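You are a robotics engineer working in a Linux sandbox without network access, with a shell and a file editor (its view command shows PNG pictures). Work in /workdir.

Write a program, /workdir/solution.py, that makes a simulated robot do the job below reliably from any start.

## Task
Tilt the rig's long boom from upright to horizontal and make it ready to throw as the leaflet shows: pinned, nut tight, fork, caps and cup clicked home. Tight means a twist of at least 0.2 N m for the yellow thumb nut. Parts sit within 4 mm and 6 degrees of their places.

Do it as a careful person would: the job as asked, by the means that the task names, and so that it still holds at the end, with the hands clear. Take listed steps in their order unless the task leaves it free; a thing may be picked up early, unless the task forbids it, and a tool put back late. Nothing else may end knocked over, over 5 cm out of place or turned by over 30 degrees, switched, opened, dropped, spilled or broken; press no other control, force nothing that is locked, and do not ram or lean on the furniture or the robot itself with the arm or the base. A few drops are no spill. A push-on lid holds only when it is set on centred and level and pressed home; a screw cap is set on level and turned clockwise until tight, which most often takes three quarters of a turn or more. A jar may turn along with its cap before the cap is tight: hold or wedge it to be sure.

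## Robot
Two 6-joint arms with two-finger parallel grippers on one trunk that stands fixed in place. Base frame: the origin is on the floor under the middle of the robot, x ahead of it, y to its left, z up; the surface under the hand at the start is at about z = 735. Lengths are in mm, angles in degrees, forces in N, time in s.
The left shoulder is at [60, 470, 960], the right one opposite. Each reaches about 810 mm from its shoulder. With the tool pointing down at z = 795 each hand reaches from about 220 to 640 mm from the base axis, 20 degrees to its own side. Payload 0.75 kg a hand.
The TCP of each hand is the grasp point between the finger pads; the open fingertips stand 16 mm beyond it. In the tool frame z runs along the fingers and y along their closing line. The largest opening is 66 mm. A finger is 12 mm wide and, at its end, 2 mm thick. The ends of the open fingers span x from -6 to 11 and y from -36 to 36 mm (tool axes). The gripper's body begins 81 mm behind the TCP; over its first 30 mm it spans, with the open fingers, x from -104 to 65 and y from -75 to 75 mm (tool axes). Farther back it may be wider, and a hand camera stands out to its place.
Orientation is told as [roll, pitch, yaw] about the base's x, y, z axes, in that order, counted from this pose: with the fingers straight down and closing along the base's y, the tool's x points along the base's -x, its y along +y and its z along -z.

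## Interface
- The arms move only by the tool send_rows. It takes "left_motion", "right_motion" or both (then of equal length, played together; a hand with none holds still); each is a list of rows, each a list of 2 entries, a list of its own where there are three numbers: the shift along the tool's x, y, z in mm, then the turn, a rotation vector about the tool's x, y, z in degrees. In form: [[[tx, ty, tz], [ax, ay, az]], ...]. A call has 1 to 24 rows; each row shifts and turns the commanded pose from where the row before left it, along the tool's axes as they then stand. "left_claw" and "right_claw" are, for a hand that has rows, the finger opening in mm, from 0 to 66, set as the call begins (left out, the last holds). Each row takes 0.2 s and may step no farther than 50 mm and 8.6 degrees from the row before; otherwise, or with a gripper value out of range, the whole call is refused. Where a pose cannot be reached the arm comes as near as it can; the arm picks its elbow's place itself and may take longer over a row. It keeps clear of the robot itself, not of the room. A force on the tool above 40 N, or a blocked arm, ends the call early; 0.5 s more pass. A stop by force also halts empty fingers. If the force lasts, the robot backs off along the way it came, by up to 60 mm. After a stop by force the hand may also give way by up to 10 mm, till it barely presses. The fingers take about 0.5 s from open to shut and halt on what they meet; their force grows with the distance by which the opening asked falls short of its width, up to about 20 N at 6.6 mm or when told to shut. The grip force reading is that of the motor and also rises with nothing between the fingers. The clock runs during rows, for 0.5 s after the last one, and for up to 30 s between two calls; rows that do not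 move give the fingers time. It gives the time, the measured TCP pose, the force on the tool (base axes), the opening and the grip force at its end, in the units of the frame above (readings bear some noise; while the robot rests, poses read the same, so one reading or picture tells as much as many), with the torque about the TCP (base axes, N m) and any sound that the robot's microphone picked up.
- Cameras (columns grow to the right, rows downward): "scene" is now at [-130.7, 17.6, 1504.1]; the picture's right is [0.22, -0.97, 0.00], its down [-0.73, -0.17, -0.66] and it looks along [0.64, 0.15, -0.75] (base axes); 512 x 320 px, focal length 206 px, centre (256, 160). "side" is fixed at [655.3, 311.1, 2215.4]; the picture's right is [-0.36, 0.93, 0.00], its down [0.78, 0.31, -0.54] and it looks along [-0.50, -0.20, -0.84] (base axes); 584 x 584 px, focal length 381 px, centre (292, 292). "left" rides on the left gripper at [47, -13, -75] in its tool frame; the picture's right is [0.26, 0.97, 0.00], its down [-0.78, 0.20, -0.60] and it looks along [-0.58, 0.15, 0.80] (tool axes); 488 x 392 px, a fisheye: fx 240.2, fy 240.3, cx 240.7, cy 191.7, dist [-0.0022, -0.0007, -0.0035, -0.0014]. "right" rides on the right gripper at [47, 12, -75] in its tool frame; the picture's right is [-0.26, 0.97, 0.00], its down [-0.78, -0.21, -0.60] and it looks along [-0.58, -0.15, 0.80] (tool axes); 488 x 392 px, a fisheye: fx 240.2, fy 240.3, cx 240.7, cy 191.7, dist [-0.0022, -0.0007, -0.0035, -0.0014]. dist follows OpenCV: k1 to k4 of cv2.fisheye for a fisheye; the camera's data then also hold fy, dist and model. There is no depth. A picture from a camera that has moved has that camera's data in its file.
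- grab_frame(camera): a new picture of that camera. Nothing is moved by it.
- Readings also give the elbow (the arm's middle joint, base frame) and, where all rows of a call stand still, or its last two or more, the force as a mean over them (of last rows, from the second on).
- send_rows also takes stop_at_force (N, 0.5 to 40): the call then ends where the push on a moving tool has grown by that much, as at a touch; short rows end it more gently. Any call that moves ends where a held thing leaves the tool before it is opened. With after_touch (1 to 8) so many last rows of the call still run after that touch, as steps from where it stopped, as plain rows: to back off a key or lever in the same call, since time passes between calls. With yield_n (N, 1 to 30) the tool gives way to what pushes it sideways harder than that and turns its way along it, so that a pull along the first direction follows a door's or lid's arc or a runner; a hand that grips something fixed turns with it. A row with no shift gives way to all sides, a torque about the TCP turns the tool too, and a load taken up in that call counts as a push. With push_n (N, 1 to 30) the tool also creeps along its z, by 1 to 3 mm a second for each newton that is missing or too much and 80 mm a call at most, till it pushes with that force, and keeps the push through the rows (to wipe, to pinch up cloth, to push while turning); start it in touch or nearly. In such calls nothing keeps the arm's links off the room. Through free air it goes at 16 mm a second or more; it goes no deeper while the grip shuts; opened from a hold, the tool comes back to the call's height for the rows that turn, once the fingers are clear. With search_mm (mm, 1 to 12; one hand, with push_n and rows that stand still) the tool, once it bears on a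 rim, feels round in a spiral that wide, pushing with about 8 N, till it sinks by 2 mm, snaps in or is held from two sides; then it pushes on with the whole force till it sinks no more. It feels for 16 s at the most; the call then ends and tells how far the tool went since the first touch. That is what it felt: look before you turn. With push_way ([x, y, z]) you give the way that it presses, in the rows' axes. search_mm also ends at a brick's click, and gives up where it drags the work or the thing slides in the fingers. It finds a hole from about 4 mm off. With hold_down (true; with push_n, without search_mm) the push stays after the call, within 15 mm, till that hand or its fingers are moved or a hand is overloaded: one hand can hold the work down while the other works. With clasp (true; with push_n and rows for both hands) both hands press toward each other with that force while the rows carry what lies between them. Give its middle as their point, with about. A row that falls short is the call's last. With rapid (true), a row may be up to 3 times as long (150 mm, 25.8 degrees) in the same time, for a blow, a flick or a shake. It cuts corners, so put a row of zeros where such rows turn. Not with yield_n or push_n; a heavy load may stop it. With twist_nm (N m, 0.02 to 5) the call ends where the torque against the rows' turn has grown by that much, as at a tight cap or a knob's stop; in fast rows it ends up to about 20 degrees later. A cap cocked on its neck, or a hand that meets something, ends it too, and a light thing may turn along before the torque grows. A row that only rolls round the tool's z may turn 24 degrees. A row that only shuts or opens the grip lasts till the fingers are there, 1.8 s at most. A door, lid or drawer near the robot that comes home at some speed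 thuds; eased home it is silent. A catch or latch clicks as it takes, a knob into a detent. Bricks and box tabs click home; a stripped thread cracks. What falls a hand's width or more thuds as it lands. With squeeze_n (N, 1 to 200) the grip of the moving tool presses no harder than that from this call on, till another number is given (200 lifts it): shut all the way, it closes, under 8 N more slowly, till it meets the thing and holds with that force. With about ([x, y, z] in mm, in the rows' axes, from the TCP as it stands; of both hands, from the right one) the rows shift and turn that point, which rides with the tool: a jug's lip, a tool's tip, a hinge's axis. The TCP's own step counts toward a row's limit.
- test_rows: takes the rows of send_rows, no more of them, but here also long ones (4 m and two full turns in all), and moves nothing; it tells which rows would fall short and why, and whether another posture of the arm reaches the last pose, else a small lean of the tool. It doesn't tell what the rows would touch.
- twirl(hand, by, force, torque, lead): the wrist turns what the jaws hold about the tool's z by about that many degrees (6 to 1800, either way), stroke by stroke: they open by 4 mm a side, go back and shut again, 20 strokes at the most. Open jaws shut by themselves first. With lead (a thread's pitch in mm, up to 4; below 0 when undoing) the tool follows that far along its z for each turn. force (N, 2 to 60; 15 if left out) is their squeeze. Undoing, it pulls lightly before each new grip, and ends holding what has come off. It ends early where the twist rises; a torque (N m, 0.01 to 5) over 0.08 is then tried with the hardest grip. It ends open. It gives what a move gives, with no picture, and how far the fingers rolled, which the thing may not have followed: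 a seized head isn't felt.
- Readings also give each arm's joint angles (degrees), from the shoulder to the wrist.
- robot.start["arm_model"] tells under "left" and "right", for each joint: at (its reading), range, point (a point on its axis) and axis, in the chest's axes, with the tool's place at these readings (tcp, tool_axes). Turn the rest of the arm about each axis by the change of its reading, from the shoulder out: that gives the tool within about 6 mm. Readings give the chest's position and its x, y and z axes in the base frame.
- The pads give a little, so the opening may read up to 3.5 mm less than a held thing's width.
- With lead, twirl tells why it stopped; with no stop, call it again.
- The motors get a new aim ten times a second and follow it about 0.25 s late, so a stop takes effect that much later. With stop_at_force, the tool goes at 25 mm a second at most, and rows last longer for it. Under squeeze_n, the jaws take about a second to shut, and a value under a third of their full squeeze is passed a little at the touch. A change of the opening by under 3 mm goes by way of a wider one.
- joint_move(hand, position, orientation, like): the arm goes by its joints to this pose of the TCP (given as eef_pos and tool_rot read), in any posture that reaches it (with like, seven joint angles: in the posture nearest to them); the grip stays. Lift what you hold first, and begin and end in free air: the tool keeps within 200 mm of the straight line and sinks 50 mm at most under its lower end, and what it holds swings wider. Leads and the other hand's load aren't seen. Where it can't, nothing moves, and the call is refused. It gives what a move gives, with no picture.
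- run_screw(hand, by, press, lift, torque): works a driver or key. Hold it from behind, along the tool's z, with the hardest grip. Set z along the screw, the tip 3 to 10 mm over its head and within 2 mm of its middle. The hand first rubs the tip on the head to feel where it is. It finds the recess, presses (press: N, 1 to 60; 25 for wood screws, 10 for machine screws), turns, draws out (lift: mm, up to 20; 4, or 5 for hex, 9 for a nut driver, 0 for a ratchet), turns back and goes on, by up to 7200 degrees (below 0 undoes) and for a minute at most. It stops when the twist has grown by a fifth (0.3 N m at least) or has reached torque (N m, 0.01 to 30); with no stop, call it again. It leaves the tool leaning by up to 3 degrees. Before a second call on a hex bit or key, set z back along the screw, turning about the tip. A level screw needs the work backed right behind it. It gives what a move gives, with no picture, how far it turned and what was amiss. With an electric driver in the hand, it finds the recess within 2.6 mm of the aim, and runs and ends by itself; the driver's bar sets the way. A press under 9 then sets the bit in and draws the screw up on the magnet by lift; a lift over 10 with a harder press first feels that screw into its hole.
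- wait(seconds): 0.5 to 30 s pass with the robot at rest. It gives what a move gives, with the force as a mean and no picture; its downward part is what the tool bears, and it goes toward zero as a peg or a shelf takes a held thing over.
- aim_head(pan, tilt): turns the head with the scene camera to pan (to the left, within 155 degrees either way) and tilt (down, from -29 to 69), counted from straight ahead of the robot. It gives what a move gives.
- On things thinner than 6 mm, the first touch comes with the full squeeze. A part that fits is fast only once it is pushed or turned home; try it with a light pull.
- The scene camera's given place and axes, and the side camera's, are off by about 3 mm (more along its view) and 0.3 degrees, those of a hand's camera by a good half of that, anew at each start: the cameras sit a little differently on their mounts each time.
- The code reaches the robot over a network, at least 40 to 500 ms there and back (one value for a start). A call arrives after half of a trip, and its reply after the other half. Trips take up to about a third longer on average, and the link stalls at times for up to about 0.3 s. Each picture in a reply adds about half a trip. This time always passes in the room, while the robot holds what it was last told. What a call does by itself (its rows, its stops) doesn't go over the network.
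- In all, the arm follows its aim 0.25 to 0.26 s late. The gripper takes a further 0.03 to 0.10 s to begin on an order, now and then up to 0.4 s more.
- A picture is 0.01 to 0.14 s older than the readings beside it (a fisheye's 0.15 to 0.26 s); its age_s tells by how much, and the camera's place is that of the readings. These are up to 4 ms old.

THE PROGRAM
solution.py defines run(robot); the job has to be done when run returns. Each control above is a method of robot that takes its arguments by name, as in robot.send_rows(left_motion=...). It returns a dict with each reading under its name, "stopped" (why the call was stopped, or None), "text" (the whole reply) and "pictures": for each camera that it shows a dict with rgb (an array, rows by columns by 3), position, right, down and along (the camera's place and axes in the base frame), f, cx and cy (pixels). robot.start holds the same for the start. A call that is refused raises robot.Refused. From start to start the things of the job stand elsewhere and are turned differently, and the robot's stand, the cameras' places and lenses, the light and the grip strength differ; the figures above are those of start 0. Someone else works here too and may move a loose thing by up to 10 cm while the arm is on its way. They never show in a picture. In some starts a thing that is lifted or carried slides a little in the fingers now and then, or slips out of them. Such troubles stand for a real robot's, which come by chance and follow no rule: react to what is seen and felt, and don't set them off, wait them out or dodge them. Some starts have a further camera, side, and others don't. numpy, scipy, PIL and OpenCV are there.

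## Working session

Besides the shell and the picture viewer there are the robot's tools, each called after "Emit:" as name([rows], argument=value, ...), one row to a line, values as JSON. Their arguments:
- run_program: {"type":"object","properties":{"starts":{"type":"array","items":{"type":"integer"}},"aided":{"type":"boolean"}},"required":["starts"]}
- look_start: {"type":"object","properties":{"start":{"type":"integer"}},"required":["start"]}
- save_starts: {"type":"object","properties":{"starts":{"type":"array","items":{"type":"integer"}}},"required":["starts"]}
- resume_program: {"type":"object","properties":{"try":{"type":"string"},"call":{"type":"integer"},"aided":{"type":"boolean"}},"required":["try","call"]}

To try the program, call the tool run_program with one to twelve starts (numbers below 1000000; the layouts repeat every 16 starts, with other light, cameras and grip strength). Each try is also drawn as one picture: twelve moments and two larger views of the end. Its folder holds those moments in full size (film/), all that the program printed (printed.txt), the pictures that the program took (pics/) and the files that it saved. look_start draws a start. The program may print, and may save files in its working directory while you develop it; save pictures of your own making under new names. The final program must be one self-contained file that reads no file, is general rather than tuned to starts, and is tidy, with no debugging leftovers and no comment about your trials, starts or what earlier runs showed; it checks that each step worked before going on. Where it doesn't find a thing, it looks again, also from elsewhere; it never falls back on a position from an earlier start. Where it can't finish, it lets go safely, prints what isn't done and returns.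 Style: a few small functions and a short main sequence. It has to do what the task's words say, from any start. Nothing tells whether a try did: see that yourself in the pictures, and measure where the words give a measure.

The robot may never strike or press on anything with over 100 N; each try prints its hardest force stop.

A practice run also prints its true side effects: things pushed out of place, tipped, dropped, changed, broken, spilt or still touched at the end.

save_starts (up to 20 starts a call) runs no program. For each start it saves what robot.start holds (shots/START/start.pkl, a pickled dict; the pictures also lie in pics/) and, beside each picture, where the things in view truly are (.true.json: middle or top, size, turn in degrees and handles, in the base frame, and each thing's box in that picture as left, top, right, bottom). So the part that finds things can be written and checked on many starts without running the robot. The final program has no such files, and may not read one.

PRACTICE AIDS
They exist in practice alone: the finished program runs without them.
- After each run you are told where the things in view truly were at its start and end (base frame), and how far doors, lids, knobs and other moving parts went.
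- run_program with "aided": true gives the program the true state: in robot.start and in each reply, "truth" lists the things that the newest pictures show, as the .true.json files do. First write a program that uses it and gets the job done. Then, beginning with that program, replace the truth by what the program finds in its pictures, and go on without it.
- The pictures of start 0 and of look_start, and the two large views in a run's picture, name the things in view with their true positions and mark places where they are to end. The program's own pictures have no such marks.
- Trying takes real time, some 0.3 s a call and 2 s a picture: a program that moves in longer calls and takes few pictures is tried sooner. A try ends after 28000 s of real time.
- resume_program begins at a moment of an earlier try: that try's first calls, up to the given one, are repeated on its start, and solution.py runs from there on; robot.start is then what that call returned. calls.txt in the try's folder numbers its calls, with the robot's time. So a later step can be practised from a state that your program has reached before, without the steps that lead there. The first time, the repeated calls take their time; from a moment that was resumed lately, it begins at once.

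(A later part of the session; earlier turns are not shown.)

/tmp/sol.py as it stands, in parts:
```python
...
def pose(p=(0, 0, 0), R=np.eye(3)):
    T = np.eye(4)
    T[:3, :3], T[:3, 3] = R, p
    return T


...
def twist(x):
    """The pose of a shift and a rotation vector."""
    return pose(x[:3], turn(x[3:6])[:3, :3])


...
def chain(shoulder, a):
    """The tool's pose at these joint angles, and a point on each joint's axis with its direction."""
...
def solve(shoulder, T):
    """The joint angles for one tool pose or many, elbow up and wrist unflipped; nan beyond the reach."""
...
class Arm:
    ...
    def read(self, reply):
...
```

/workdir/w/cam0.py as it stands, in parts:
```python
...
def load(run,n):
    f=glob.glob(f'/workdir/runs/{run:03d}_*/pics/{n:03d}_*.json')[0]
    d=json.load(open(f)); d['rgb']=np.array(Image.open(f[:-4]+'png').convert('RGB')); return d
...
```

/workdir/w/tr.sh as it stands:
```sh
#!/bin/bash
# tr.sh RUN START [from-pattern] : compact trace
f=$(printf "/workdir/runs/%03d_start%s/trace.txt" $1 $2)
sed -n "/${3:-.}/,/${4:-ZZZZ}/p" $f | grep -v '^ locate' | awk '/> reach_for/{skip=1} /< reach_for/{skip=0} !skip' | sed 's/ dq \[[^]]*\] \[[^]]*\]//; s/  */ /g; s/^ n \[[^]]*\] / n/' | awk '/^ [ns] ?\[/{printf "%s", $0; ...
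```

View /tmp/m.png

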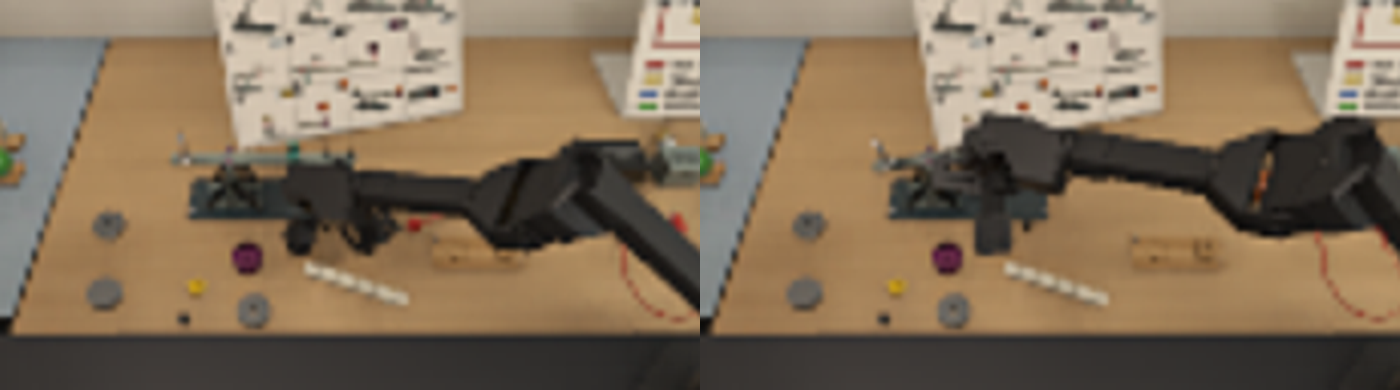

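```bash
cd /workdir/w; W=260 ./tr.sh 28 19 '##### mount fork' | head -70; grep -n '#####\|!!!' ../runs/028_start19/trace.txt | cut -c1-120 | head -50 | tr '\n' ' '
```

```text
##### mount fork
pick fork left [ -2. 0. 83. 0. 120. 0.] [ -48. 41. 99. -112. 33. 138.]
< reach_for None 56s
 mv [-0. 0. 30.] miss [ 0.1 -0.3 -1. ] F [5.3, -5.5, -6.6] o 17.4
 STOP left send_rows [-61. 30. 102. 68. 37. -50.] [-0.7, 1.3, -1.1] [0.07, -0.09, 0.09] stopped in row 24 (left hand): the held thing left the tool; the commanded pose is now the measured one
 TROUBLE the left arm stopped: stopped in row 24 (left hand): the held thing left the tool; the commanded pose is now the measured one
!!! Mishap: the left arm stopped: stopped in row 24 (left hand): the held thing left the tool; the commanded pose is now the measured one.
== end False t 284 call 85 tilt 55.0
##### mount fork
 relax [-0.5 -1.5 0.8] [-0.5, 1.1, -4.0] o 0.1
 mv [-32.1 4.7 31.2] miss [-0.8 3.1 -9.6] F [4.0, -7.2, -4.0] o 12.0
 mv [-62.8 -35.8 29.9] miss [ 1.5 1.1 -9.8] F [0.9, -0.1, -4.7] o 65.9
look left 16 5.5s [-69. 22. 90. 30. 56. -60.] for* 0.31:201 pin* 0.64:0 ext* 0.48:1 cap* 0.53:63 cap* 0.61:0 cup 0.93:3 dis 0.45:1 dis 0.67:1 dis* 0.54:0 nut 0.46:1 bal* 0.74:0
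 mv [ 97.5 -0.8 -15.6] miss [-0.7 -1.4 2.4] F [-5.2, 8.6, -0.7] o 65.9
look left 17 3.7s [-63. 34. 79. 43. 58. -71.] for* 0.56:202 pin 0.64:0 ext 0.48:1 cap 0.53:63 cap 0.61:0 cup 0.93:3 dis 0.45:1 dis 0.67:1 dis 0.54:0 nut* 0.46:1 bal 0.74:0
relay fork inf 1s
relay disc 1.0 6s
pick disc left [ 4. 0. 18. 0. 180. 0.] [-53. 49. 73. -1. 57. -52.]
< reach_for None 30s
 mv [ 0. 0. 30.] miss [-0.4 0.4 -0.4] F [-0.3, 0.6, -5.0] o 24.9
 mv [-205. 37.4 -0.6] miss [-1. 0.6 -1.5] F [1.4, -1.2, 2.8] o 24.9
look left 3.6s [-28. 20. 124. -23. 41. 124.] cap* 0.81:62 cap* 0.69:0 dis* 0.52:1
 feel 21 [-3. 1. 6.5 -0.5 -2.9 -0.5] 2/47 6/123 SLID
 mv [ 0.6 3.4 -3.6] miss [-2.3 0.4 -1.4] F [3.9, -1.9, -3.5] o 24.9
 mv [ -2.2 0.3 -15.4] miss [ 0.4 -0.1 -0.3] F [1.1, 0.4, 3.3] o 24.9
 glide -2 [ 0.4 -0.1 -8.2] rot [ 0.2 0.1 -0. ]
 n[ 0.6 -0.3 -4.3] 4 n[ 1.2 0.2 -1.3] 4 n[1.5 0.1 1. ] 3 n[-2.2 1.4 2.6] 2
 glide -> True
 relax [ 1.3 -0.8 0.2] [1.7, -1.4, -0.3] o 24.9
 mv [ 6.5 6.8 44. ] miss [-1.5 0.6 0.9] F [-1.0, 0.4, -6.3] o 36.7
look left 22 3.8s [-28. 17. 123. -18. 43. 120.] nut* 0.57:203
< set_down None 40s
relay fork inf 1s
relay ball 0.9 9s
pick ball right [ -1. 0. 7. 0. 135. 0.] [ 62. 61. 58. 44. 30. -71.]
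< reach_for None 35s
 mv [ 0. 0. 30.] miss [-5.5 -1.3 -4.2] F [5.8, 10.2, -5.7] o 49.6
 mv [ 143.1 -439.6 -4.3] miss [1.6 2.9 3. ] F [-2.6, -2.0, 2.7] o 49.6
look right 2.8s [ 44. 37. 104. -64. 54. 125.] cup* 0.93:3
 feel 25 [-0.4 -0.1 -0.5 -0.1 0.1 -0. ] 21/4395 19/4468 
 mv [ 1.5 3.1 -5.4] miss [ 0.9 -1.4 1.8] F [-4.4, -4.3, 3.7] o 49.6
 mv [ 0.8 -1.3 -12.3] miss [-1.6 -2.7 -1.6] F [-0.9, -0.9, 3.1] o 49.6
 glide -2 [-1.6 -2.7 -9.6] rot [ 0.5 -0.1 0.1]
 n[ 2.3 1.5 -5.3] 1 n[-0.6 -0.1 -1.8] 3 n[-0.7 -0.3 -0.7] 5 n[-0.9 -0.5 -0.7] 7 n[-1.3 -0.6 -0.4] 8
 glide -> False
 relax [0.4 1.5 0.4] [-4.2, -2.7, -0.4] o 49.6
 mv [-23.5 21.1 32. ] miss [ 1.3 -2.4 -1.5] F [5.4, 5.2, -5.7] o 61.7
look right 26 2.7s [ 49. 35. 104. -62. 56. 125.] bal* 0.76:460
< set_down None 34s
relay fork inf 1s
relay disc 1.0 4s
pick disc left [ 4. 0. 18. 0. 180. 0.] [-58. 41. 89. -1. 48. -54.]
< reach_for None 27s
 mv [ 0. 0. 30.] miss [-1. -0.5 -0.8] F [-0.6, 0.1, -7.0] o 49.4
 mv [-13.8 107.5 -0.8] miss [-1.8 1.7 0. ] F [6.0, -6.5, -6.2] o 49.4
look left 3.2s [-50. 25. 114. -0. 40. 118.] cap 0.81:62 nut* 0.60:203
 feel 29 [ 0.3 0.1 0. 0.2 -0.3 0. ] 26/4002 26/4003 
 mv [-2.1 1.4 -8. ] miss [2.1 0.4 2.4] F [-2.2, 2.1, -0.2] o 49.4
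 mv [ 2. 0.4 -11.6] miss [-0.4 -0.9 0.6] F [1.5, -2.2, 0.2] o 49.4
 glide -2 [-0.4 -0.8 -7.4] rot [ 0. -0.1 0.2]
 n[-0.1 -1.3 -4.3] 3 n[ 0. -1. -1.4] 3 n[ 0.6 -1. -0. ] 7 n[ 0.6 -1. 0.2] 11
 glide -> False
 relax [ 0.3 -0.1 0.1] [-1.8, 3.5, -0.9] o 49.4
 mv [-0.7 0.4 45. ] miss [-2.2 1.4 -0.1] F [-0.4, -0.5, -4.8] o 61.4
look left 30 3.3s [-51. 22. 115. 0. 41. 117.] dis* 0.59:144
< set_down None 36s
relay fork inf 1s
relay cap 1.5 4s
pick cap left [ -2. 0. 20. 0. 150. 0.] [ -52. 32. 117. 47. 41. -127.]
< reach_for None 28s
23:##### bring_forward pin 28:##### bring_forward extension 30:##### bring_forward cap 72:##### bring_forward cap 79:##### bring_forward cup 81:##### bring_forward disc 83:##### bring_forward disc 85:##### bring_forward disc 90:##### bring_forward nut 92:##### bring_forward ball 94:##### mount fork 118:!!! Mishap: the left arm stopped: stopped in row 24 (left hand): the held thing left the tool; the commanded pose is 120:##### mount fork 139:!!! Mishap: the disc has moved. 141:##### mount fork 308:!!! Mishap: there is no way to hold the fork. 310:##### mount fork 476:!!! Mishap: there is no way to hold the fork. 478:##### mount fork 604:!!! Mishap: the fork is out of reach. 606:##### mount fork 609:!!! Mishap: the fork is out of reach. 611:##### stand_back 614:!!! Not done: fit the fork, lower the boom, fit the pin, fit the extension, fit the cap, fit the cap, fit the cup, f 
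```

View /workdir/runs/028_start19/film.png

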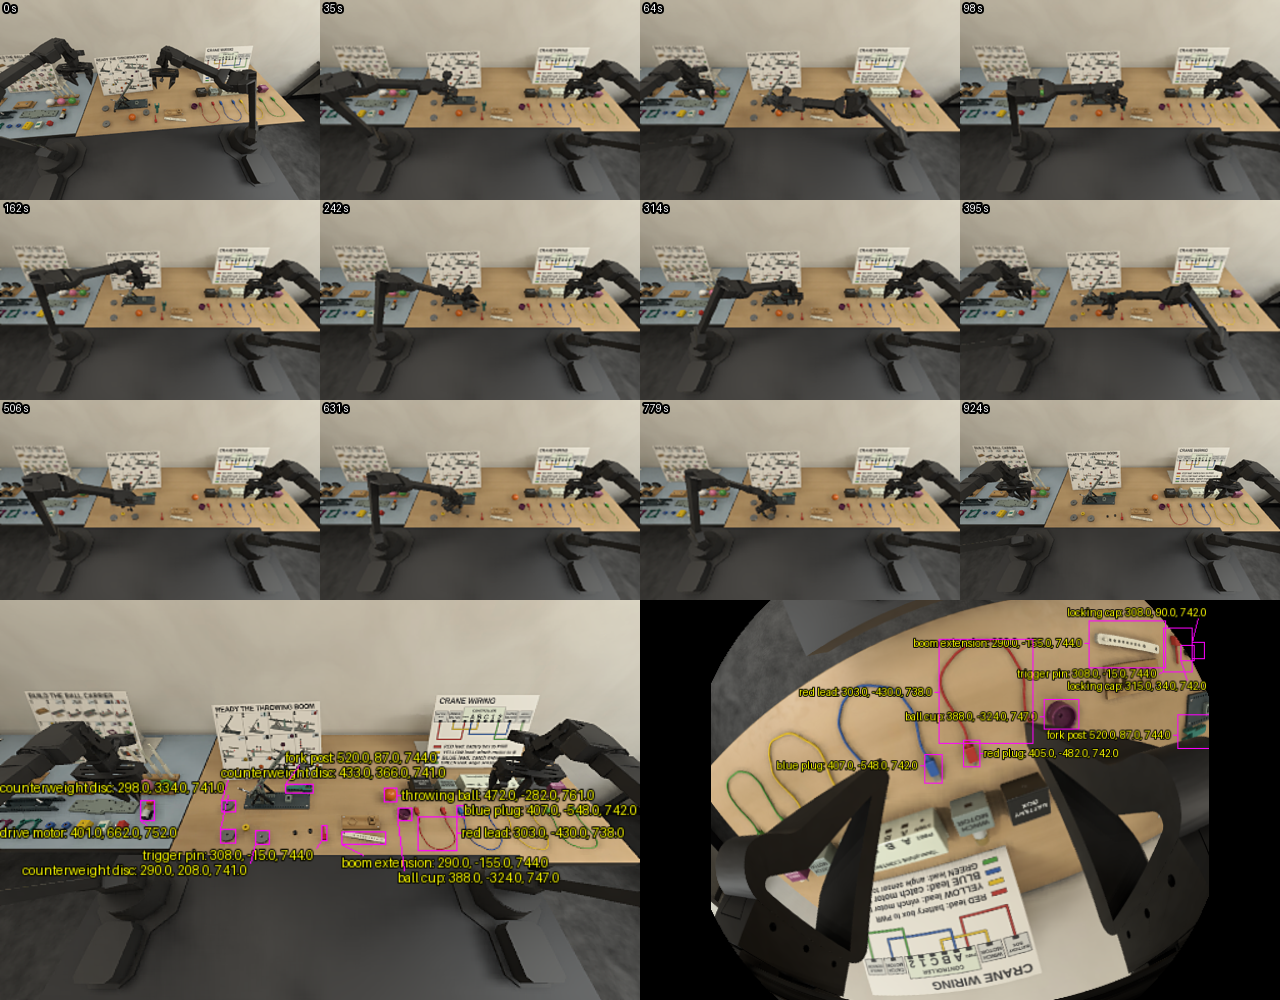

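```bash
cd /workdir/w; for s in 22 46 34 32; do echo "--- $s"; W=420 ./tr.sh 28 $s '##### mount cup' '== end' | grep -A2 '^ press from' | grep -v '^--' | head -12; done
```

```text
--- 22
 press from [-1. -0.3 -6.4] [0.0, 0.2, 5.7] [ 25. 25. 97. 24. 38. 127.] [ 1. 1. 1. 1. -1. -1.]
 s [-0.5 0. -0.9] [2 0 6] s [-0.9 0. -1.4] [-1 0 6] s [-1.2 0. -2. ] [-1 1 7] s [-1.9 -0. -2.8] [1 1 8] s [-2. -0. -3.] [6 4 9] s [-2.2 -0. -3.4] [ 4 4 10] s [-2.3 -0.1 -3.5] [ 8 6 11] s [-2.6 -0.7 -4.1] [ 8 5 12]
 pressed False [-2.5 -0.6 -3.9] [7.9, 5.4, 11.5] o 44.0
 press from [ 0.2 -0.6 -6.1] [3.7, 3.5, 4.0] [ 25. 25. 97. 25. 37. 127.] [ 1. 1. 1. 1. -1. -1.]
 s [-0.8 0.2 -0.9] [2 0 4] s [-0.8 0.2 -1.5] [5 2 6] s [-1.1 0.2 -1.9] [7 4 8] s [-1.3 -0.1 -2.4] [6 5 7] s [-1.8 -0.5 -3.1] [8 5 7] s [-1.9 -0.6 -3.1] [9 6 8] s [-2.2 -0.8 -3.6] [13 8 9] s [-2.2 -1.2 -3.9] [10 7 9]
 pressed False [-2.1 -1.1 -3.7] [10.3, 7.2, 9.2] o 43.9
 press from [-0.4 -0.4 -6.5] [0.2, -0.2, 4.9] [ 25. 26. 94. 20. 42. 132.] [ 1. 1. 1. 1. -1. -1.]
 s [-0.3 -0.2 -0.6] [-1 0 4] s [-0.4 -0.2 -1.3] [3 1 7] s [-0.7 -0.2 -1.8] [4 3 6] s [-0.7 -0.3 -1.9] [0 2 5] s [-0.8 -0.4 -2.3] [7 5 8] s [-0.8 -0.4 -2.4] [6 6 7] s [-1. -0.4 -2.5] [11 10 9] s [-1. -0.5 -2.8] [11 9 11]
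 pressed False [-0.9 -0.4 -2.7] [10.7, 8.7, 10.9] o 43.8
 press from [-0.2 0.5 -6.5] [-1.6, 0.1, 3.2] [ 25. 26. 94. 20. 42. 132.] [ 1. 1. 1. 1. -1. -1.]
 s [-0.3 0.3 -0.8] [1 0 5] s [-0.6 0.1 -1.8] [3 1 7] s [-1.2 -0. -2.6] [1 2 7] s [-1.4 0. -2.9] [0 1 7] s [-1.5 0. -3.3] [5 5 8] s [-1.6 -0. -3.8] [8 6 8] s [-1.5 -0.2 -4.2] [12 9 11] s [-1.6 -0.3 -4.5] [12 10 11]
 pressed False [-1.5 -0.2 -4.3] [12.0, 9.9, 11.2] o 43.8
--- 46
 press from [-0. 0. -5.9] [5.5, 2.8, 2.3] [ 34. 32. 84. 20. 38. 140.] [-1. 1. 1. 1. -1. -1.]
 s [-1.2 -0.1 -1.6] [4 4 6] s [-1.4 0. -2.3] [3 3 7] s [-1.7 -0.1 -2.7] [2 3 8] s [-2.4 -0. -4.1] [ 7 8 10] s [-2.8 -0. -4.5] [4 6 9] s [-3.2 -0.2 -4.7] [ 7 8 11] s [-3.5 -0.3 -5.5] [ 5 8 12]
 HEARD right ['heard: snap'] None 44.9
--- 34
 press from [ 0.3 -1.3 -5.5] [6.8, 2.3, 2.7] [18. 43. 70. 48. 60. 90.] [ 1. 1. 1. 1. -1. -1.]
 s [-0.9 -0.2 -2.7] [9 4 6] s [-1.2 -0.2 -3.8] [ 7 3 10] s [-1.6 -0.3 -6.2] [ 9 6 10]
 HEARD right ['heard: snap'] None 45.0
--- 32
 press from [-0.3 -0. -6.8] [-3.2, -0.5, 3.4] [ 22. 25. 96. 31. 39. 126.] [-1. 1. 1. 1. -1. -1.]
 s [-0.5 0.1 -1.6] [-5 0 3] s [-0.8 0.1 -2. ] [-1 2 7] s [-1. 0.1 -2.4] [3 3 7] s [-1.5 0.1 -3.7] [4 6 8] s [-2.2 0. -4.1] [ 0 5 10] s [-2.4 0. -4.5] [ 6 7 10] s [-2.8 -0.2 -5.3] [ 4 7 10] s [-4.3 -0.2 -6.9] [8 9 9]
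 pressed False [-4. -0.1 -6.6] [8.4, 9.3, 9.3] o 44.5
```

```bash
cd /workdir/w; cat > /tmp/x.py <<'E'
import sys,glob; sys.path[:0]=['/workdir/w','/workdir/w/src']
import pickle, numpy as np
import h_work as S
from scipy.spatial.transform import Rotation as R
np.set_printoptions(precision=2,suppress=True,linewidth=170)
def rep(r,side): return S.pose(r[side+'_eef_pos'],R.from_euler('xyz',r[side+'_tool_rot'],degrees=True).as_matrix()@S.DOWN)
D=[]
for st in (22,46,34,32):
    L=pickle.load(open(f'/workdir/runs/028_start{st}/log.pkl','rb'))
    cmd={s:rep(L[0][2],s) for s in ('left','right')}; seq=[]
    for i,(n,k,r) in enumerate(L[1:],1):
        if n=='joint_move': cmd[k['hand']]=S.pose(k['position'],R.from_euler('xyz',k['orientation'],degrees=True).as_matrix()@S.DOWN)
        if n!='send_rows': continue
        side='left' if 'left_motion' in k else 'right'; sh=np.array([60,470 if side=='left' else -470,960])
        for row in k[side+'_motion']: cmd[side]=cmd[side]@S.twist(np.r_[row[0],row[1]])
        if r['stopped'] or 'push_n' in k: cmd[side]=rep(r,side)
        a=S.solve(sh,rep(r,side)); c=S.solve(sh,cmd[side]); T,p,ax=S.chain(sh,a)
        F=np.array(r[side+'_wrist_force']); M=np.array(r[side+'_wrist_torque'])
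        tau=-(np.cross(ax,T[:3,3]-p)@F/1000+ax@M)
        seq.append((i,side,len(k[side+'_motion']),r[side+'_opening'],a,c-a,tau,F,'snap' in r['text']))
    # cup presses: right hand, opening 43..46, short calls
    s=[x for x in seq if x[1]=='right' and 43<x[3]<46.5 and x[2]<=3]
    print('start',st)
    for x in s[-9:]: print(x[0],'a',x[4].round(1),'lag',x[5],'tau',x[6],x[7].round(),x[8])
E
python - < /tmp/x.py
```

```text
start 22
1085 a [ 24.1  25.7  96.5  26.8  38.  121.5] lag [ 0.05 -0.04  0.25 -0.34 -0.1  -0.03] tau [-0.12  2.41  2.46 -0.4   0.78  0.01] [3. 2. 4.] False
1086 a [ 24.2  25.7  96.7  26.6  37.7 121.3] lag [-0.05  0.1   0.21 -0.57  0.22  0.09] tau [-0.45  3.97  3.9  -0.62  1.03  0.02] [4. 3. 7.] False
1087 a [ 24.3  25.7  96.7  26.2  37.9 121.3] lag [-0.17  0.3   0.41 -0.46  0.07 -0.05] tau [-0.61  3.93  3.77 -0.73  1.08 -0.03] [3. 3. 7.] False
1088 a [ 24.3  25.6  96.9  26.1  37.7 121.2] lag [-0.2   0.44  0.31 -0.79  0.36 -0.04] tau [-0.59  4.67  4.34 -0.84  1.07 -0.09] [4. 4. 8.] False
1089 a [ 24.5  25.7  97.   25.6  37.6 121.2] lag [-0.38  0.63  0.42 -0.59  0.45 -0.19] tau [-1.12  5.2   4.65 -0.98  1.23 -0.06] [3. 4. 9.] False
1090 a [ 24.6  25.6  97.2  25.4  37.4 121.2] lag [-0.44  0.83  0.43 -0.76  0.66 -0.28] tau [-0.83  6.3   6.15 -1.15  1.69 -0.11] [ 6.  5. 11.] False
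1091 a [ 24.6  25.7  97.2  25.3  37.4 121.2] lag [-0.46  0.94  0.59 -1.05  0.66 -0.35] tau [-0.89  7.28  7.1  -1.25  2.12 -0.05] [ 7.  6. 12.] False
1092 a [ 24.7  25.8  97.3  24.9  37.4 121. ] lag [-0.59  0.97  0.65 -1.06  0.76 -0.2 ] tau [-1.54  6.49  6.17 -1.32  1.78 -0.11] [ 5.  6. 11.] True
1093 a [ 24.8  25.9  97.2  24.8  37.5 121.1] lag [-0.03 -1.42 -0.25  0.18 -0.09 -0.18] tau [-0.03  0.17 -0.17 -0.08 -0.06 -0.06] [-1. -0.  0.] False
start 46
438 a [ 34.3  32.4  84.   20.3  37.6 139.5] lag [-0.21 -0.05  0.1  -0.05  0.5  -0.14] tau [-0.18  3.58  3.69 -0.49  1.28 -0.02] [4. 4. 6.] False
439 a [ 34.3  32.5  84.   20.5  37.6 139.4] lag [-0.2   0.11  0.31 -0.49  0.5  -0.09] tau [-0.19  4.19  3.6  -0.39  1.12  0.  ] [3. 3. 7.] False
440 a [ 34.3  32.5  84.1  20.5  37.5 139.1] lag [-0.2   0.27  0.39 -0.86  0.69  0.08] tau [-0.23  4.99  4.04 -0.57  1.28 -0.09] [2. 3. 8.] False
441 a [ 34.4  32.5  84.3  20.1  37.3 139.1] lag [-0.35  0.37  0.38 -0.8   1.03  0.09] tau [-0.89  6.42  6.56 -0.91  2.29 -0.03] [ 7.  8. 10.] False
442 a [ 34.4  32.5  84.3  20.   37.3 138.7] lag [-0.38  0.56  0.58 -0.98  1.03  0.41] tau [-1.16  5.87  5.34 -0.78  1.84  0.01] [4. 6. 9.] False
443 a [ 34.5  32.5  84.3  19.7  37.4 138.9] lag [-0.45  0.7   0.76 -0.98  1.05  0.14] tau [-1.13  7.26  7.36 -1.08  2.72 -0.06] [ 7.  8. 11.] False
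444 a [ 34.6  32.6  84.3  19.3  37.4 138.7] lag [-0.55  0.78  0.85 -0.91  1.31  0.35] tau [-1.87  7.78  7.36 -1.06  2.73  0.03] [ 5.  8. 12.] False
445 a [ 34.8  32.8  84.4  18.9  37.3 139.1] lag [-0.7   0.8   0.91 -0.9   1.42 -0.11] tau [-1.9   7.41  7.77 -1.26  2.98 -0.09] [ 7. 10. 11.] True
446 a [ 34.8  32.7  84.4  18.8  37.4 139.3] lag [-0.03 -1.51 -0.28  0.12 -0.05 -0.23] tau [-0.34 -0.06 -0.76 -0.05 -0.45 -0.01] [-3. -1.  0.] False
start 34
414 a [18.3 43.2 69.1 47.9 60.2 91. ] lag [ 0.11 -0.43 -0.48  0.31 -0.03 -0.23] tau [-0.99  1.5   0.02 -0.25 -0.94  0.01] [-4. -0.  3.] False
415 a [18.4 43.3 69.1 48.  60.  90.7] lag [ 0.07 -0.7   0.06  0.32 -0.08 -0.21] tau [ 0.91  2.02  2.02 -0.36  0.68  0.06] [4. 0. 3.] False
416 a [18.4 43.3 69.2 48.1 60.2 90.7] lag [-0.16 -0.52 -0.93 -0.03  0.39  0.24] tau [-1.86 -0.64 -3.    0.37 -2.21 -0.07] [-12.  -3.   0.] False
417 a [18.3 43.3 69.5 48.4 60.  90.1] lag [-0.22 -0.84 -0.11 -0.04  0.15  0.04] tau [ 0.75  2.02  2.62 -0.61  1.13  0.03] [7. 2. 3.] False
418 a [18.5 43.3 69.7 47.7 59.7 90.1] lag [-0.12 -0.48  0.23 -0.82  0.05  0.02] tau [ 0.38  4.25  4.43 -1.45  1.49 -0.01] [9. 4. 6.] False
419 a [18.7 43.3 69.8 47.2 59.4 89.8] lag [-0.27 -0.11  0.32 -1.33  0.12  0.04] tau [ 0.37  6.51  5.29 -1.85  1.11 -0.05] [ 7.  3. 10.] False
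420 a [18.9 43.3 69.9 46.5 59.  89.8] lag [-0.49  0.06  0.39 -1.6   0.36 -0.05] tau [-0.16  6.65  5.97 -2.12  1.55 -0.03] [ 9.  6. 10.] False
421 a [19.1 43.4 69.8 45.6 59.  89.6] lag [-0.68  0.29  0.66 -1.75  0.21 -0.11] tau [-1.17  6.84  6.02 -2.39  1.43 -0.07] [ 8.  7. 10.] True
422 a [19.1 43.3 69.9 45.7 58.8 89.8] lag [-0.01 -1.64 -0.39 -0.01  0.11 -0.22] tau [ 1.16  1.8   1.49 -0.29  0.37 -0.02] [ 3. -1.  3.] False
start 32
478 a [ 22.3  25.5  96.1  30.3  39.2 125.8] lag [-0.02 -0.15  0.02 -0.38  0.17 -0.08] tau [-1.2   1.58 -0.22 -0.28 -0.57 -0.02] [-5.  0.  3.] False
479 a [ 22.3  25.5  96.1  30.3  39.2 125.3] lag [-0.04  0.07  0.18 -0.72  0.13  0.25] tau [-1.08  3.53  2.33 -0.61  0.2   0.02] [-1.  2.  7.] False
480 a [ 22.4  25.6  96.1  30.   39.1 125.1] lag [-0.11  0.19  0.3  -0.91  0.27  0.45] tau [-0.61  4.01  3.6  -0.78  0.75 -0.04] [3. 3. 7.] False
481 a [ 22.6  25.6  96.3  29.5  38.8 125.1] lag [-0.28  0.29  0.29 -0.9   0.66  0.37] tau [-1.62  4.73  4.66 -1.17  1.23 -0.04] [4. 6. 8.] False
482 a [ 22.7  25.6  96.3  29.   38.9 125.2] lag [-0.41  0.51  0.5  -0.75  0.51  0.11] tau [-1.95  5.52  4.2  -1.15  0.75 -0.03] [ 0.  5. 10.] False
483 a [ 22.7  25.6  96.4  28.9  38.7 125. ] lag [-0.44  0.64  0.55 -1.19  0.71  0.31] tau [-1.73  6.13  6.23 -1.47  1.63 -0.08] [ 6.  7. 10.] False
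484 a [ 22.8  25.6  96.4  28.4  38.8 125.1] lag [-0.55  0.73  0.69 -1.13  0.77  0.11] tau [-1.85  5.85  5.69 -1.38  1.63 -0.06] [ 4.  7. 10.] False
485 a [ 23.   25.6  96.5  27.9  38.7 125.3] lag [-0.74  0.92  0.7  -0.99  0.84 -0.11] tau [-2.03  5.83  6.91 -1.55  2.11 -0.05] [8. 9. 9.] False
510 a [ 71.7  55.7  77.  -87.6  49.8 -53.7] lag [ 0.12  0.63 -0.37  1.29 -0.94  0.83] tau [ 0.51  5.69 -0.41 -0.45 -1.68  0.42] [ -6. -13.  16.] False
```

```bash
cd /workdir/w; cat > /tmp/lag.py <<'E'
import sys,glob; sys.path[:0]=['/workdir/w','/workdir/w/src']
import pickle, numpy as np
import h_work as S
from scipy.spatial.transform import Rotation as R
np.set_printoptions(precision=2,suppress=True,linewidth=170)
def rep(r,side): return S.pose(r[side+'_eef_pos'],R.from_euler('xyz',r[side+'_tool_rot'],degrees=True).as_matrix()@S.DOWN)
def load(run,st):
    L=pickle.load(open(f'/workdir/runs/{run:03d}_start{st}/log.pkl','rb'))
    cmd={s:rep(L[0][2],s) for s in ('left','right')}; seq=[]; ok={'left':False,'right':False}
    for i,(n,k,r) in enumerate(L[1:],1):
        if n=='joint_move': cmd[k['hand']]=S.pose(k['position'],R.from_euler('xyz',k['orientation'],degrees=True).as_matrix()@S.DOWN); ok[k['hand']]=True
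        if n!='send_rows': continue
        side='left' if 'left_motion' in k else 'right'; sh=np.array([60,470 if side=='left' else -470,960])
        for row in k[side+'_motion']: cmd[side]=cmd[side]@S.twist(np.r_[row[0],row[1]])
        if r['stopped'] or 'push_n' in k: cmd[side]=rep(r,side); ok[side]=False
        a=S.solve(sh,rep(r,side)); c=S.solve(sh,cmd[side]); T,p,ax=S.chain(sh,a)
        if ok[side]: seq.append(dict(i=i,side=side,n=len(k[side+'_motion']),o=r[side+'_opening'],a=a,lag=c-a,T=T,Jv=np.cross(ax,T[:3,3]-p)/1000,Jw=ax,p=p,sh=sh,F=np.array(r[side+'_wrist_force']),M=np.array(r[side+'_wrist_torque']),snap='snap' in r['text']))
    return seq
E
cat > /tmp/x.py <<'E'
exec(open('/tmp/lag.py').read())
for st in (22,46,34):
  D=[d for d in load(28,st) if d['side']=='right' and np.abs(d['lag']).max()<4]
  for name in ('pinv','full','damped'):
    A=[];b=[]
    for d in D:
        J=np.c_[d['Jv'],d['Jw']]
        P={'pinv':np.linalg.pinv(d['Jv']),'full':np.linalg.inv(J)[:3],'damped':np.linalg.pinv(np.c_[d['Jv'],0*d['Jw']][:3,:3]@np.eye(3))@np.eye(6)[:3]}[name]
        h=(np.vstack([d['p'][2:4],d['T'][:3,3]])-d['sh'])@np.cross(d['Jw'][1],S.Z)/1000
        A.append(np.c_[-P*d['lag']*S.RAD,np.outer(P[:,1],np.r_[h,1]),np.outer(P[:,2],np.r_[h,1])]); b.append(d['F'])
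    A=np.vstack(A);b=np.concatenate(b); x=np.linalg.lstsq(A,b,rcond=None)[0]
    print(st,name,len(D),'rms %.2f'%np.std(A@x-b),x)
  A=np.array([-(d['Jw'][3:]@d['M']) for d in D]); l=np.array([d['lag'][3:] for d in D])
  print([np.polyfit(l[:,i]*S.RAD,A[:,i],1).round(2) for i in range(3)],[np.corrcoef(l[:,i],A[:,i])[0,1].round(2) for i in range(3)])
E
python - < /tmp/x.py
```

```text
22 pinv 660 rms 2.53 [ 93.4  104.41 235.92 126.62 130.3   -0.     3.1   -2.09  -2.93  -0.5    2.05   6.27  -6.9   -1.3 ]
22 full 660 rms 2.52 [139.72  62.46  96.68 -49.23 -65.55 -16.16  -3.7    3.37  -3.06  -0.95   0.69   3.34  -2.68  -1.16]
22 damped 660 rms 3.00 [99.81 67.53 94.06  0.    0.    0.    1.18  5.03 -5.34 -1.78  3.    7.63 -5.21 -2.47]
[array([ 6.86, -0.  ]), array([18.  , -0.05]), array([ 0.8, -0. ])] [np.float64(0.64), np.float64(0.58), np.float64(0.1)]
46 pinv 237 rms 3.56 [ 37.32  94.16 216.75 238.64 162.19   0.    -1.53   5.31  -3.58  -2.6    0.58  11.51  -5.71  -3.47]
46 full 237 rms 3.46 [ 73.78  56.67  68.21 -99.59 -83.37 -36.54 -12.81   9.51  -3.16  -1.87  -7.99  14.25  -5.62  -2.8 ]
46 damped 237 rms 4.05 [49.11 67.19 73.81  0.    0.    0.   -0.19  4.32 -2.92 -2.35  6.06  7.44 -4.54 -3.07]
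[array([ 4.61, -0.01]), array([11.43, -0.05]), array([2.17, 0.  ])] [np.float64(0.43), np.float64(0.39), np.float64(0.31)]
34 pinv 182 rms 2.60 [ 34.99  88.7  279.61 125.62 127.82   0.    -4.49   1.04  -1.01  -1.3   10.09  -0.84  -1.57  -2.76]
34 full 182 rms 2.55 [ 54.53  53.63  94.4  -61.08 -88.06  11.52  -4.09  -4.95   0.47   1.54   3.57  -2.8   -0.48   0.09]
34 damped 182 rms 2.97 [ 38.47  65.29 130.05   0.     0.    -0.     1.55  -3.06  -0.39  -0.6    6.68   3.41  -2.54  -2.92]
[array([ 6.99, -0.  ]), array([15.43, -0.05]), array([0.91, 0.01])] [np.float64(0.57), np.float64(0.4), np.float64(0.13)]
```

```bash
cd /workdir/w; cat > /tmp/x.py <<'E'
exec(open('/tmp/lag.py').read())
L=pickle.load(open('/workdir/runs/028_start19/log.pkl','rb'))
for i in range(82,87):
    n,k,r=L[i]; print(i,n,r['t'],r['left_eef_pos'],r['left_opening'],len(k.get('left_motion',[])),[l for l in r['text'].split('\n') if l.startswith('heard')])
T=rep(L[83][2],'left')
for i in (84,85):
  for row in L[i][1]['left_motion']:
    T=T@S.twist(np.r_[row[0],row[1]]); print(T[:3,3].round(),end=' ')
E
python - < /tmp/x.py; grep -l 'left the tool' ../runs/*/trace.txt | wc -l; ls -d ../runs/*/ | wc -l; grep -H -B3 'STOP.*left the tool' ../runs/*/trace.txt | grep STOP | cut -c1-110; for f in $(grep -l 'left the tool' ../runs/*/trace.txt); do awk -v f=$f '/^pick/{p=$2} /STOP.*left the tool/{print f,p}' $f; done
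```

```text
82 send_rows 261.6 [367.4, -26.6, 815.2] 17.4 5 []
83 send_rows 263.9 [367.4, -26.5, 846.4] 17.4 8 []
84 send_rows 278.2 [315.1, -29.1, 871.1] 17.0 24 []
85 send_rows 283.9 [409.6, 77.0, 847.0] 0.1 24 []
86 send_rows 285.1 [409.1, 75.5, 847.8] 0.1 3 []
[370. -29. 851.] [369. -30. 868.] [369. -30. 884.] [369. -29. 901.] [359. -31. 896.] [350. -32. 892.] [342. -32. 887.] [334. -32. 882.] [327. -31. 878.] [322. -30. 874.] [317. -29. 870.] [313. -27. 867.] [311. -26. 864.] [309. -25. 862.] [307. -24. 860.] [307. -23. 859.] [307. -22. 859.] [307. -22. 859.] [309. -23. 860.] [310. -24. 862.] [312. -25. 865.] [313. -28. 868.] [315. -30. 872.] [316. -34. 877.] [318. -38. 883.] [319. -42. 889.] [323. -28. 858.] [327. -22. 855.] [332. -16. 852.] [336. -10. 849.] [340.  -5. 846.] [345.   1. 844.] [349.   7. 842.] [354.  13. 840.] [358.  18. 838.] [362.  24. 836.] [367.  30. 834.] [371.  35. 833.] [375.  41. 831.] [379.  46. 830.] [384.  52. 829.] [388.  57. 829.] [392.  62. 828.] [396.  67. 828.] [400.  72. 827.] [404.  77. 827.] [408.  82. 827.] [412.  87. 827.] 9
68
../runs/023_start1/trace.txt-  STOP left send_rows [-36.  47.  48.  -3.  90. -40.] [-1.2, 2.4, 5.5] [-0.24, -0
../runs/023_start1/trace.txt:  STOP left send_rows [-36.  46.  49.  -3.  89. -37.] [-5.2, 4.5, -1.0] [-0.1, -0
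../runs/023_start9/trace.txt-  STOP left send_rows [-28.  33.  72.   1.  78. 147.] [-5.8, 2.9, 1.3] [-0.07, -0
../runs/023_start9/trace.txt:  STOP left send_rows [-29.  31.  74.   1.  77. 149.] [-0.7, 1.9, 1.2] [0.07, -0.
../runs/024_start15/trace.txt:  STOP right send_rows [-5. 44. 82. 63. 75. 57.] [-1.9, 0.7, 0.4] [0.02, -0.03, 
../runs/024_start15/trace.txt:  STOP left send_rows [-40.  27.  99.   9.  52.  83.] [1.4, -1.1, 1.7] [0.09, 0.
../runs/025_start21/trace.txt:  STOP left send_rows [-23.  45.  50.   1.  87.  75.] [5.1, -2.6, 1.3] [0.01, 0.
../runs/027_start30/trace.txt:  STOP left send_rows [-31.  18.  97.  -6.  61. -54.] [1.0, -0.4, 2.3] [0.13, 0.
../runs/028_start19/trace.txt:  STOP left send_rows [-61.  30. 102.  68.  37. -50.] [-0.7, 1.3, -1.1] [0.07, -
../runs/028_start22/trace.txt:  STOP left send_rows [-50.  25.  92.  11.  46.  90.] [1.1, -1.7, 2.4] [0.12, 0.
../runs/023_start1/trace.txt nut
../runs/023_start9/trace.txt nut
../runs/024_start15/trace.txt fork
../runs/024_start15/trace.txt disc
../runs/025_start21/trace.txt nut
../runs/027_start30/trace.txt disc
../runs/028_start19/trace.txt fork
../runs/028_start22/trace.txt disc
```

```bash
cd /workdir/w; cp -r src /tmp/src_028; cat /tmp/e.py; cat /tmp/b.py; cat wrapper.py
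```

```text
import re
def sub(f,a,b,n=1):
    p=f'/workdir/w/src/{f}.py'; s=open(p).read(); assert s.count(a)>=1,(f,a); assert n==0 or s.count(a)==n,(f,a,s.count(a)); open(p,'w').write(s.replace(a,b))
def redef(f,name,text,indent=''):
    p=f'/workdir/w/src/{f}.py'; s=open(p).read()
    m=re.search(rf'^{indent}def {name}\(.*?(?=^{indent}(?:def |@|class |# ---)|^\S|\Z)' if indent else rf'^def {name}\(.*?(?=^(?:def |@|class |# ---|[A-Z_]+ = )|\Z)',s,re.S|re.M); assert m,(f,name)
    open(p,'w').write(s[:m.start()]+(text.strip('\n')+('\n\n' if indent else '\n\n\n') if text else '')+s[m.end():])
from hook import *
from sv import *
import h_work as S, io
FIX=pickle.load(open('/workdir/w/fix.pkl','rb'))
out=[]
def find(world,part): pass
def pass_on(world,part,plan): out.append('%s>%s%s'%(part.name[:3],plan[2].arm.side[0],tuple(plan[3].pose[:2,3].round(-1).astype(int).tolist()))); part.pose=plan[3].pose
def pick(world,arm,part,hold,tool): pass
def mount(world,part):
    S.fetch(world,part); part.pose,part.fixed=world.seat(part)[0],True
def lower(world): world.set_boom(0)
def tighten(world): world.tight=True
S.find,S.pass_on,S.pick,S.mount,S.lower_boom,S.tighten=find,pass_on,pick,mount,lower,tighten
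S.stand_back=lambda w:None; S.World.unsnapped=lambda s:0
S.print=lambda *a: out.append(a[0].replace('Mishap: the ','!').replace('The boom is ready to throw.','OK'))
for s in eval(os.environ.get('L','range(16)')):
  for seed in range(int(os.environ.get('N',1))):
    W=sim_world(s); t=time.time(); out.clear(); W.rng=np.random.default_rng(seed)
    if s in FIX: W.rig.pose,W.leaflet.pose,W.holder.pose,W.zone=FIX[s]; W.set_boom(55); place_truth(W,s)
    if s==10: p=W.parts[0]; c=p.middle(); p.pose=turn(Z*-97)@p.rests[1]; p.pose=moved(p.pose,np.r_[(c-p.middle())[:2],TABLE])
    for a in W.arms: a.aimed(); a.error[6:8]=W.rng.normal(size=2)*5
    for p in W.parts:
        if p.pose is None: out.append(p.name+'?'); p.pose=next(bare_spots(W,p))
    S.begin=lambda r:W
    S.run(None); print(s,*out,'%.0fs'%(time.time()-t),flush=True)
import sys; sys.path[:0]=['/workdir/w','/workdir/w/src']
from hook import *
import h_work as S
standard(S)
def run(robot):
    robot=Log(robot)
    try: S.run(robot)
    finally: robot.save(); say('cpu %.0f'%time.process_time())
```

```bash
cd /workdir/w; cat src/a_geom.py
```

```text
"""Ready the throwing boom: fork, boom, pin, extension, caps, cup, discs, nut and ball.

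Lengths are in mm and angles in degrees. A pose is a 4 x 4 matrix.
"""
import collections
import contextlib
import copy
import functools
import itertools

import cv2
import numpy as np
from scipy.linalg import block_diag
from scipy.spatial import ConvexHull
from scipy.spatial.transform import Rotation

X, Y, Z = np.eye(3)
RAD = np.pi / 180
TABLE = 735.0


# ---------------------------------------------------------------- poses

def unit(v):
    v = np.asarray(v, float)
    return v / np.maximum(np.linalg.norm(v, axis=-1, keepdims=True), 1e-9)


def pose(p=(0, 0, 0), R=np.eye(3)):
    T = np.eye(4)
    T[:3, :3], T[:3, 3] = R, p
    return T


def shift(x=0.0, y=0.0, z=0.0):
    return pose((x, y, z))


def turn(vector):
    return pose(R=cv2.Rodrigues(np.asarray(vector, float) * RAD)[0])


def inv(T):
    return pose(-T[:3, 3] @ T[:3, :3], T[:3, :3].T)


def carry(T, points):
    return np.asarray(points, float) @ T[:3, :3].T + T[:3, 3]


def moved(T, d):
    return pose(T[:3, 3] + d, T[:3, :3])


def twist(x):
    """The pose of a shift and a rotation vector."""
    return pose(x[:3], turn(x[3:6])[:3, :3])


def untwist(T):
    return np.r_[T[:3, 3], Rotation.from_matrix(T[:3, :3]).as_rotvec(degrees=True)]


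def angle(a, b):
    return np.arccos(np.clip(unit(a) @ unit(b), -1, 1)) / RAD


def between(a, b):
    """The shortest turn that takes direction a to direction b."""
    axis = np.cross(a, b)
    if np.linalg.norm(axis) < 1e-6:
        axis = np.cross(a, X if abs(unit(a)[0]) < 0.7 else Y)
    return turn(unit(axis) * angle(a, b))


def slope(f, x, h=1e-3):
    f0 = f(x)
    return np.array([(f(x + d) - f0) / h for d in h * np.eye(len(x))]).T


# ---------------------------------------------------------------- shapes

class Shape:
    """Convex solids, for hiding and collision, and samples of their edges, for fitting to pictures.

    An edge sample is a point, its direction, the normals of the two faces that meet there, the
    rounding, its solid and a mark (1 where it is the rim of a dark hole).
    """

    def __init__(self, colour=None):
        self.colour, self.planes, self.first, self.clouds = colour, np.zeros((0, 4)), [], []
        self.edges, self.rounds, self.points = np.zeros((0, 16)), [], np.zeros((0, 3))

    def hull(self, corners):
        corners = np.asarray(corners, float)
        hull = ConvexHull(corners)
        self.first.append(len(self.planes))
        self.planes = np.vstack([self.planes, np.unique(hull.equations.round(5), axis=0)])
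        pairs = {tuple(sorted(p)) for s in hull.simplices for p in itertools.combinations(s, 2)}
        along = np.vstack([np.linspace(corners[a], corners[b], 2 + int(np.linalg.norm(corners[a] - corners[b]) / 6))
                           for a, b in sorted(pairs)])
        spaced = along[np.unique(along // 6, axis=0, return_index=True)[1]]
        self.clouds.append(np.vstack([corners[hull.vertices], spaced]))
        self.points = np.vstack(self.clouds)
        self.low, self.high = self.points.min(axis=0), self.points.max(axis=0)
        self.middle = (self.low + self.high) / 2
        self.size = np.linalg.norm(self.points - self.middle, axis=1).max()
        return self

    def edge(self, points, along, one, other, bevel, step, mark=0):
        rows = np.zeros((len(points), 16))
        rows[:, 0:3], rows[:, 3:6], rows[:, 6:9], rows[:, 9:12] = points, along, one, other
        rows[:, 12:] = bevel, len(self.first) - 1, mark, step
        self.edges = np.vstack([self.edges, rows])

    def line(self, a, b, one, other, bevel=0.0, mark=0):
        a, b = np.asarray(a, float), np.asarray(b, float)
        length = np.linalg.norm(b - a)
        n = max(2, int(length / 2 + 0.37))
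        self.edge(a + np.outer((np.arange(n) + 0.5) / n, b - a), unit(b - a), one, other, bevel, length / n, mark)
        return self

    def box(self, xs, ys, zs, bevel=0.0, T=np.eye(4), drawn=True, corner=1.0):
        span = np.sort(np.array([xs, ys, zs], float))
        self.hull(carry(T, list(itertools.product(*span))))
        for k, a, b in itertools.product(range(3) if drawn else (), (0, 1), (0, 1)):
            i, j = (k + 1) % 3, (k + 2) % 3
            ends = np.zeros((2, 3))
            ends[:, k] = span[k] + np.array([1, -1]) * min(bevel + corner, 0.4 * np.ptp(span[k]))
            ends[:, i], ends[:, j] = span[i, a] + bevel * (1 - 2 * a), span[j, b] + bevel * (1 - 2 * b)
            self.line(*carry(T, ends), T[:3, i] * (2 * a - 1), T[:3, j] * (2 * b - 1), bevel)
        return self

    def circle(self, centre, normal, radius, bevel=0.0, mark=0):
        frame = between(Z, normal)[:3, :3]
        n = max(10, int(radius * 3 + 0.37))
        a = 2 * np.pi * np.arange(n) / n
        out = np.c_[np.cos(a), np.sin(a), 0 * a] @ frame.T
        self.edge(centre + out * (radius - bevel) - frame[:, 2] * bevel, np.cross(frame[:, 2], out), frame[:, 2],
                  -out if mark else out, bevel, 2 * np.pi * radius / n, mark)
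        return self

    def holes(self, centres, normal, radius):
        for centre in centres:
            self.circle(np.asarray(centre, float), normal, radius, mark=1)
        return self

    def rod(self, a, b, radius, bevel=(0.0, 0.0), drawn=True):
        """A cylinder from a to b; a bevel of None leaves that end's rim undrawn."""
        a, b = np.asarray(a, float), np.asarray(b, float)
        t = np.arange(16) * np.pi / 8
        ring = radius * np.c_[np.cos(t), np.sin(t), 0 * t] @ between(Z, b - a)[:3, :3].T
        self.hull(np.vstack([a + ring, b + ring]))
        if drawn:
            axis = unit(b - a)
            for end, normal, rounding in ((a, -axis, bevel[0]), (b, axis, bevel[1])):
                if rounding is not None:
                    self.circle(end, normal, radius, rounding)
            self.rounds.append((a + axis * (bevel[0] or 0), b - axis * (bevel[1] or 0), radius, len(self.first) - 1))
        return self

    def ball(self, centre, radius):
        centre = np.asarray(centre, float)
        self.hull(centre + radius * unit([p for p in itertools.product((-1, 0, 1), repeat=3) if any(p)]))
        self.rounds.append((centre, centre, radius, len(self.first) - 1))
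        return self

    def inner(self):
        """Some points spread through the shape, well within its outline."""
        points = np.random.default_rng(0).uniform(self.low, self.high, (3000, 3))
        points = points[self.gap(points) < -1.2]
        chosen = [np.linalg.norm(points - self.middle, axis=1).argmin()]
        for _ in range(47):
            chosen.append(np.linalg.norm(points[:, None] - points[chosen], axis=2).min(axis=1).argmax())
        return points[chosen]

    def gap(self, points):
        """A lower bound of each point's distance from the shape; below zero inside it."""
        return np.maximum.reduceat(points @ self.planes[:, :3].T + self.planes[:, 3], self.first, axis=1).min(axis=1)

    def hides(self, eye, points, grow=0.0, own=None):
        """Which of the points the shape hides from the eye."""
        start = self.planes[:, :3] @ eye + self.planes[:, 3] - grow
        rate = (points - eye) @ self.planes[:, :3].T
        t = -start / np.where(np.abs(rate) < 1e-9, 1e-9, rate)
        enter = np.maximum.reduceat(np.where(rate < 0, t, 0), self.first, axis=1)
        leave = np.minimum.reduceat(np.where(rate >= 0, t, 1), self.first, axis=1)
        hit = (enter < leave) & (enter < 1)
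        if own is not None:
            hit[np.arange(len(points)), own] = False
        return hit.any(axis=1)

    def facing(self, eye):
        """Every edge as seen from the eye: points, directions, outward sides, lengths, kinds and solids.

        The kind is 0 for a crease, 1 for an outline, 2 for a hole's rim and -1 for one turned away.
        """
        e = self.edges
        view = unit(eye - e[:, 0:3])
        a, b = np.sum(view * e[:, 6:9], 1), np.sum(view * e[:, 9:12], 1)
        kind = np.where(e[:, 14] > 0, np.where(a > 0.22, 2, -1), np.where(a * b < 0, 1, np.where(np.minimum(a, b) > 0.15, 0, -1)))
        out = np.where((kind == 1)[:, None], unit(np.abs(b)[:, None] * e[:, 6:9] + np.abs(a)[:, None] * e[:, 9:12]),
                       unit(e[:, 6:9] + e[:, 9:12]))
        rows = [np.c_[e[:, 0:3] + out * e[:, 12:13], e[:, 3:6], np.where(e[:, 14:15] > 0, -e[:, 9:12], out), e[:, 15], kind, e[:, 13]]]
        rows += [round_outline(eye, *one) for one in self.rounds]
        return np.vstack(rows)


def apart(a, b, T, enough):
    """The distance between shape a and shape b at pose T in a's frame."""
    least = enough
    for shape, points in ((a, carry(T, b.points)), (b, carry(inv(T), a.points))):
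        near = points[np.all((points > shape.low - enough) & (points < shape.high + enough), axis=1)]
        if len(near):
            least = min(least, shape.gap(near).min())
    return least


def round_outline(eye, a, b, radius, solid):
    """The outline of a cylinder's side, or of a ball, as seen from the eye."""
    length = np.linalg.norm(b - a)
    if length == 0:
        frame = between(Z, eye - a)[:3, :3]
        t = np.arange(80) * np.pi / 40
        sine = min(radius / np.linalg.norm(eye - a), 0.99)
        out = np.c_[np.cos(t) * np.sqrt(1 - sine ** 2), np.sin(t) * np.sqrt(1 - sine ** 2), 0 * t + sine] @ frame.T
        points, along, step = a + radius * out, unit(np.cross(frame[:, 2], out)), radius * np.pi / 40
    else:
        axis, n = (b - a) / length, max(2, int(length / 2 + 0.37))
        flat = eye - a - axis * ((eye - a) @ axis)
        sine = min(radius / max(np.linalg.norm(flat), 1e-6), 0.99)
        out = np.repeat([unit(flat) * sine + side * np.cross(axis, unit(flat)) * np.sqrt(1 - sine ** 2) for side in (1, -1)], n, 0)
        points = a + np.outer(np.tile((np.arange(n) + 0.5) / n, 2), b - a) + radius * out
        along, step = np.tile(axis, (2 * n, 1)), length / n
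    return np.c_[points, along, out, np.tile([step, 1, solid], (len(points), 1))]
```

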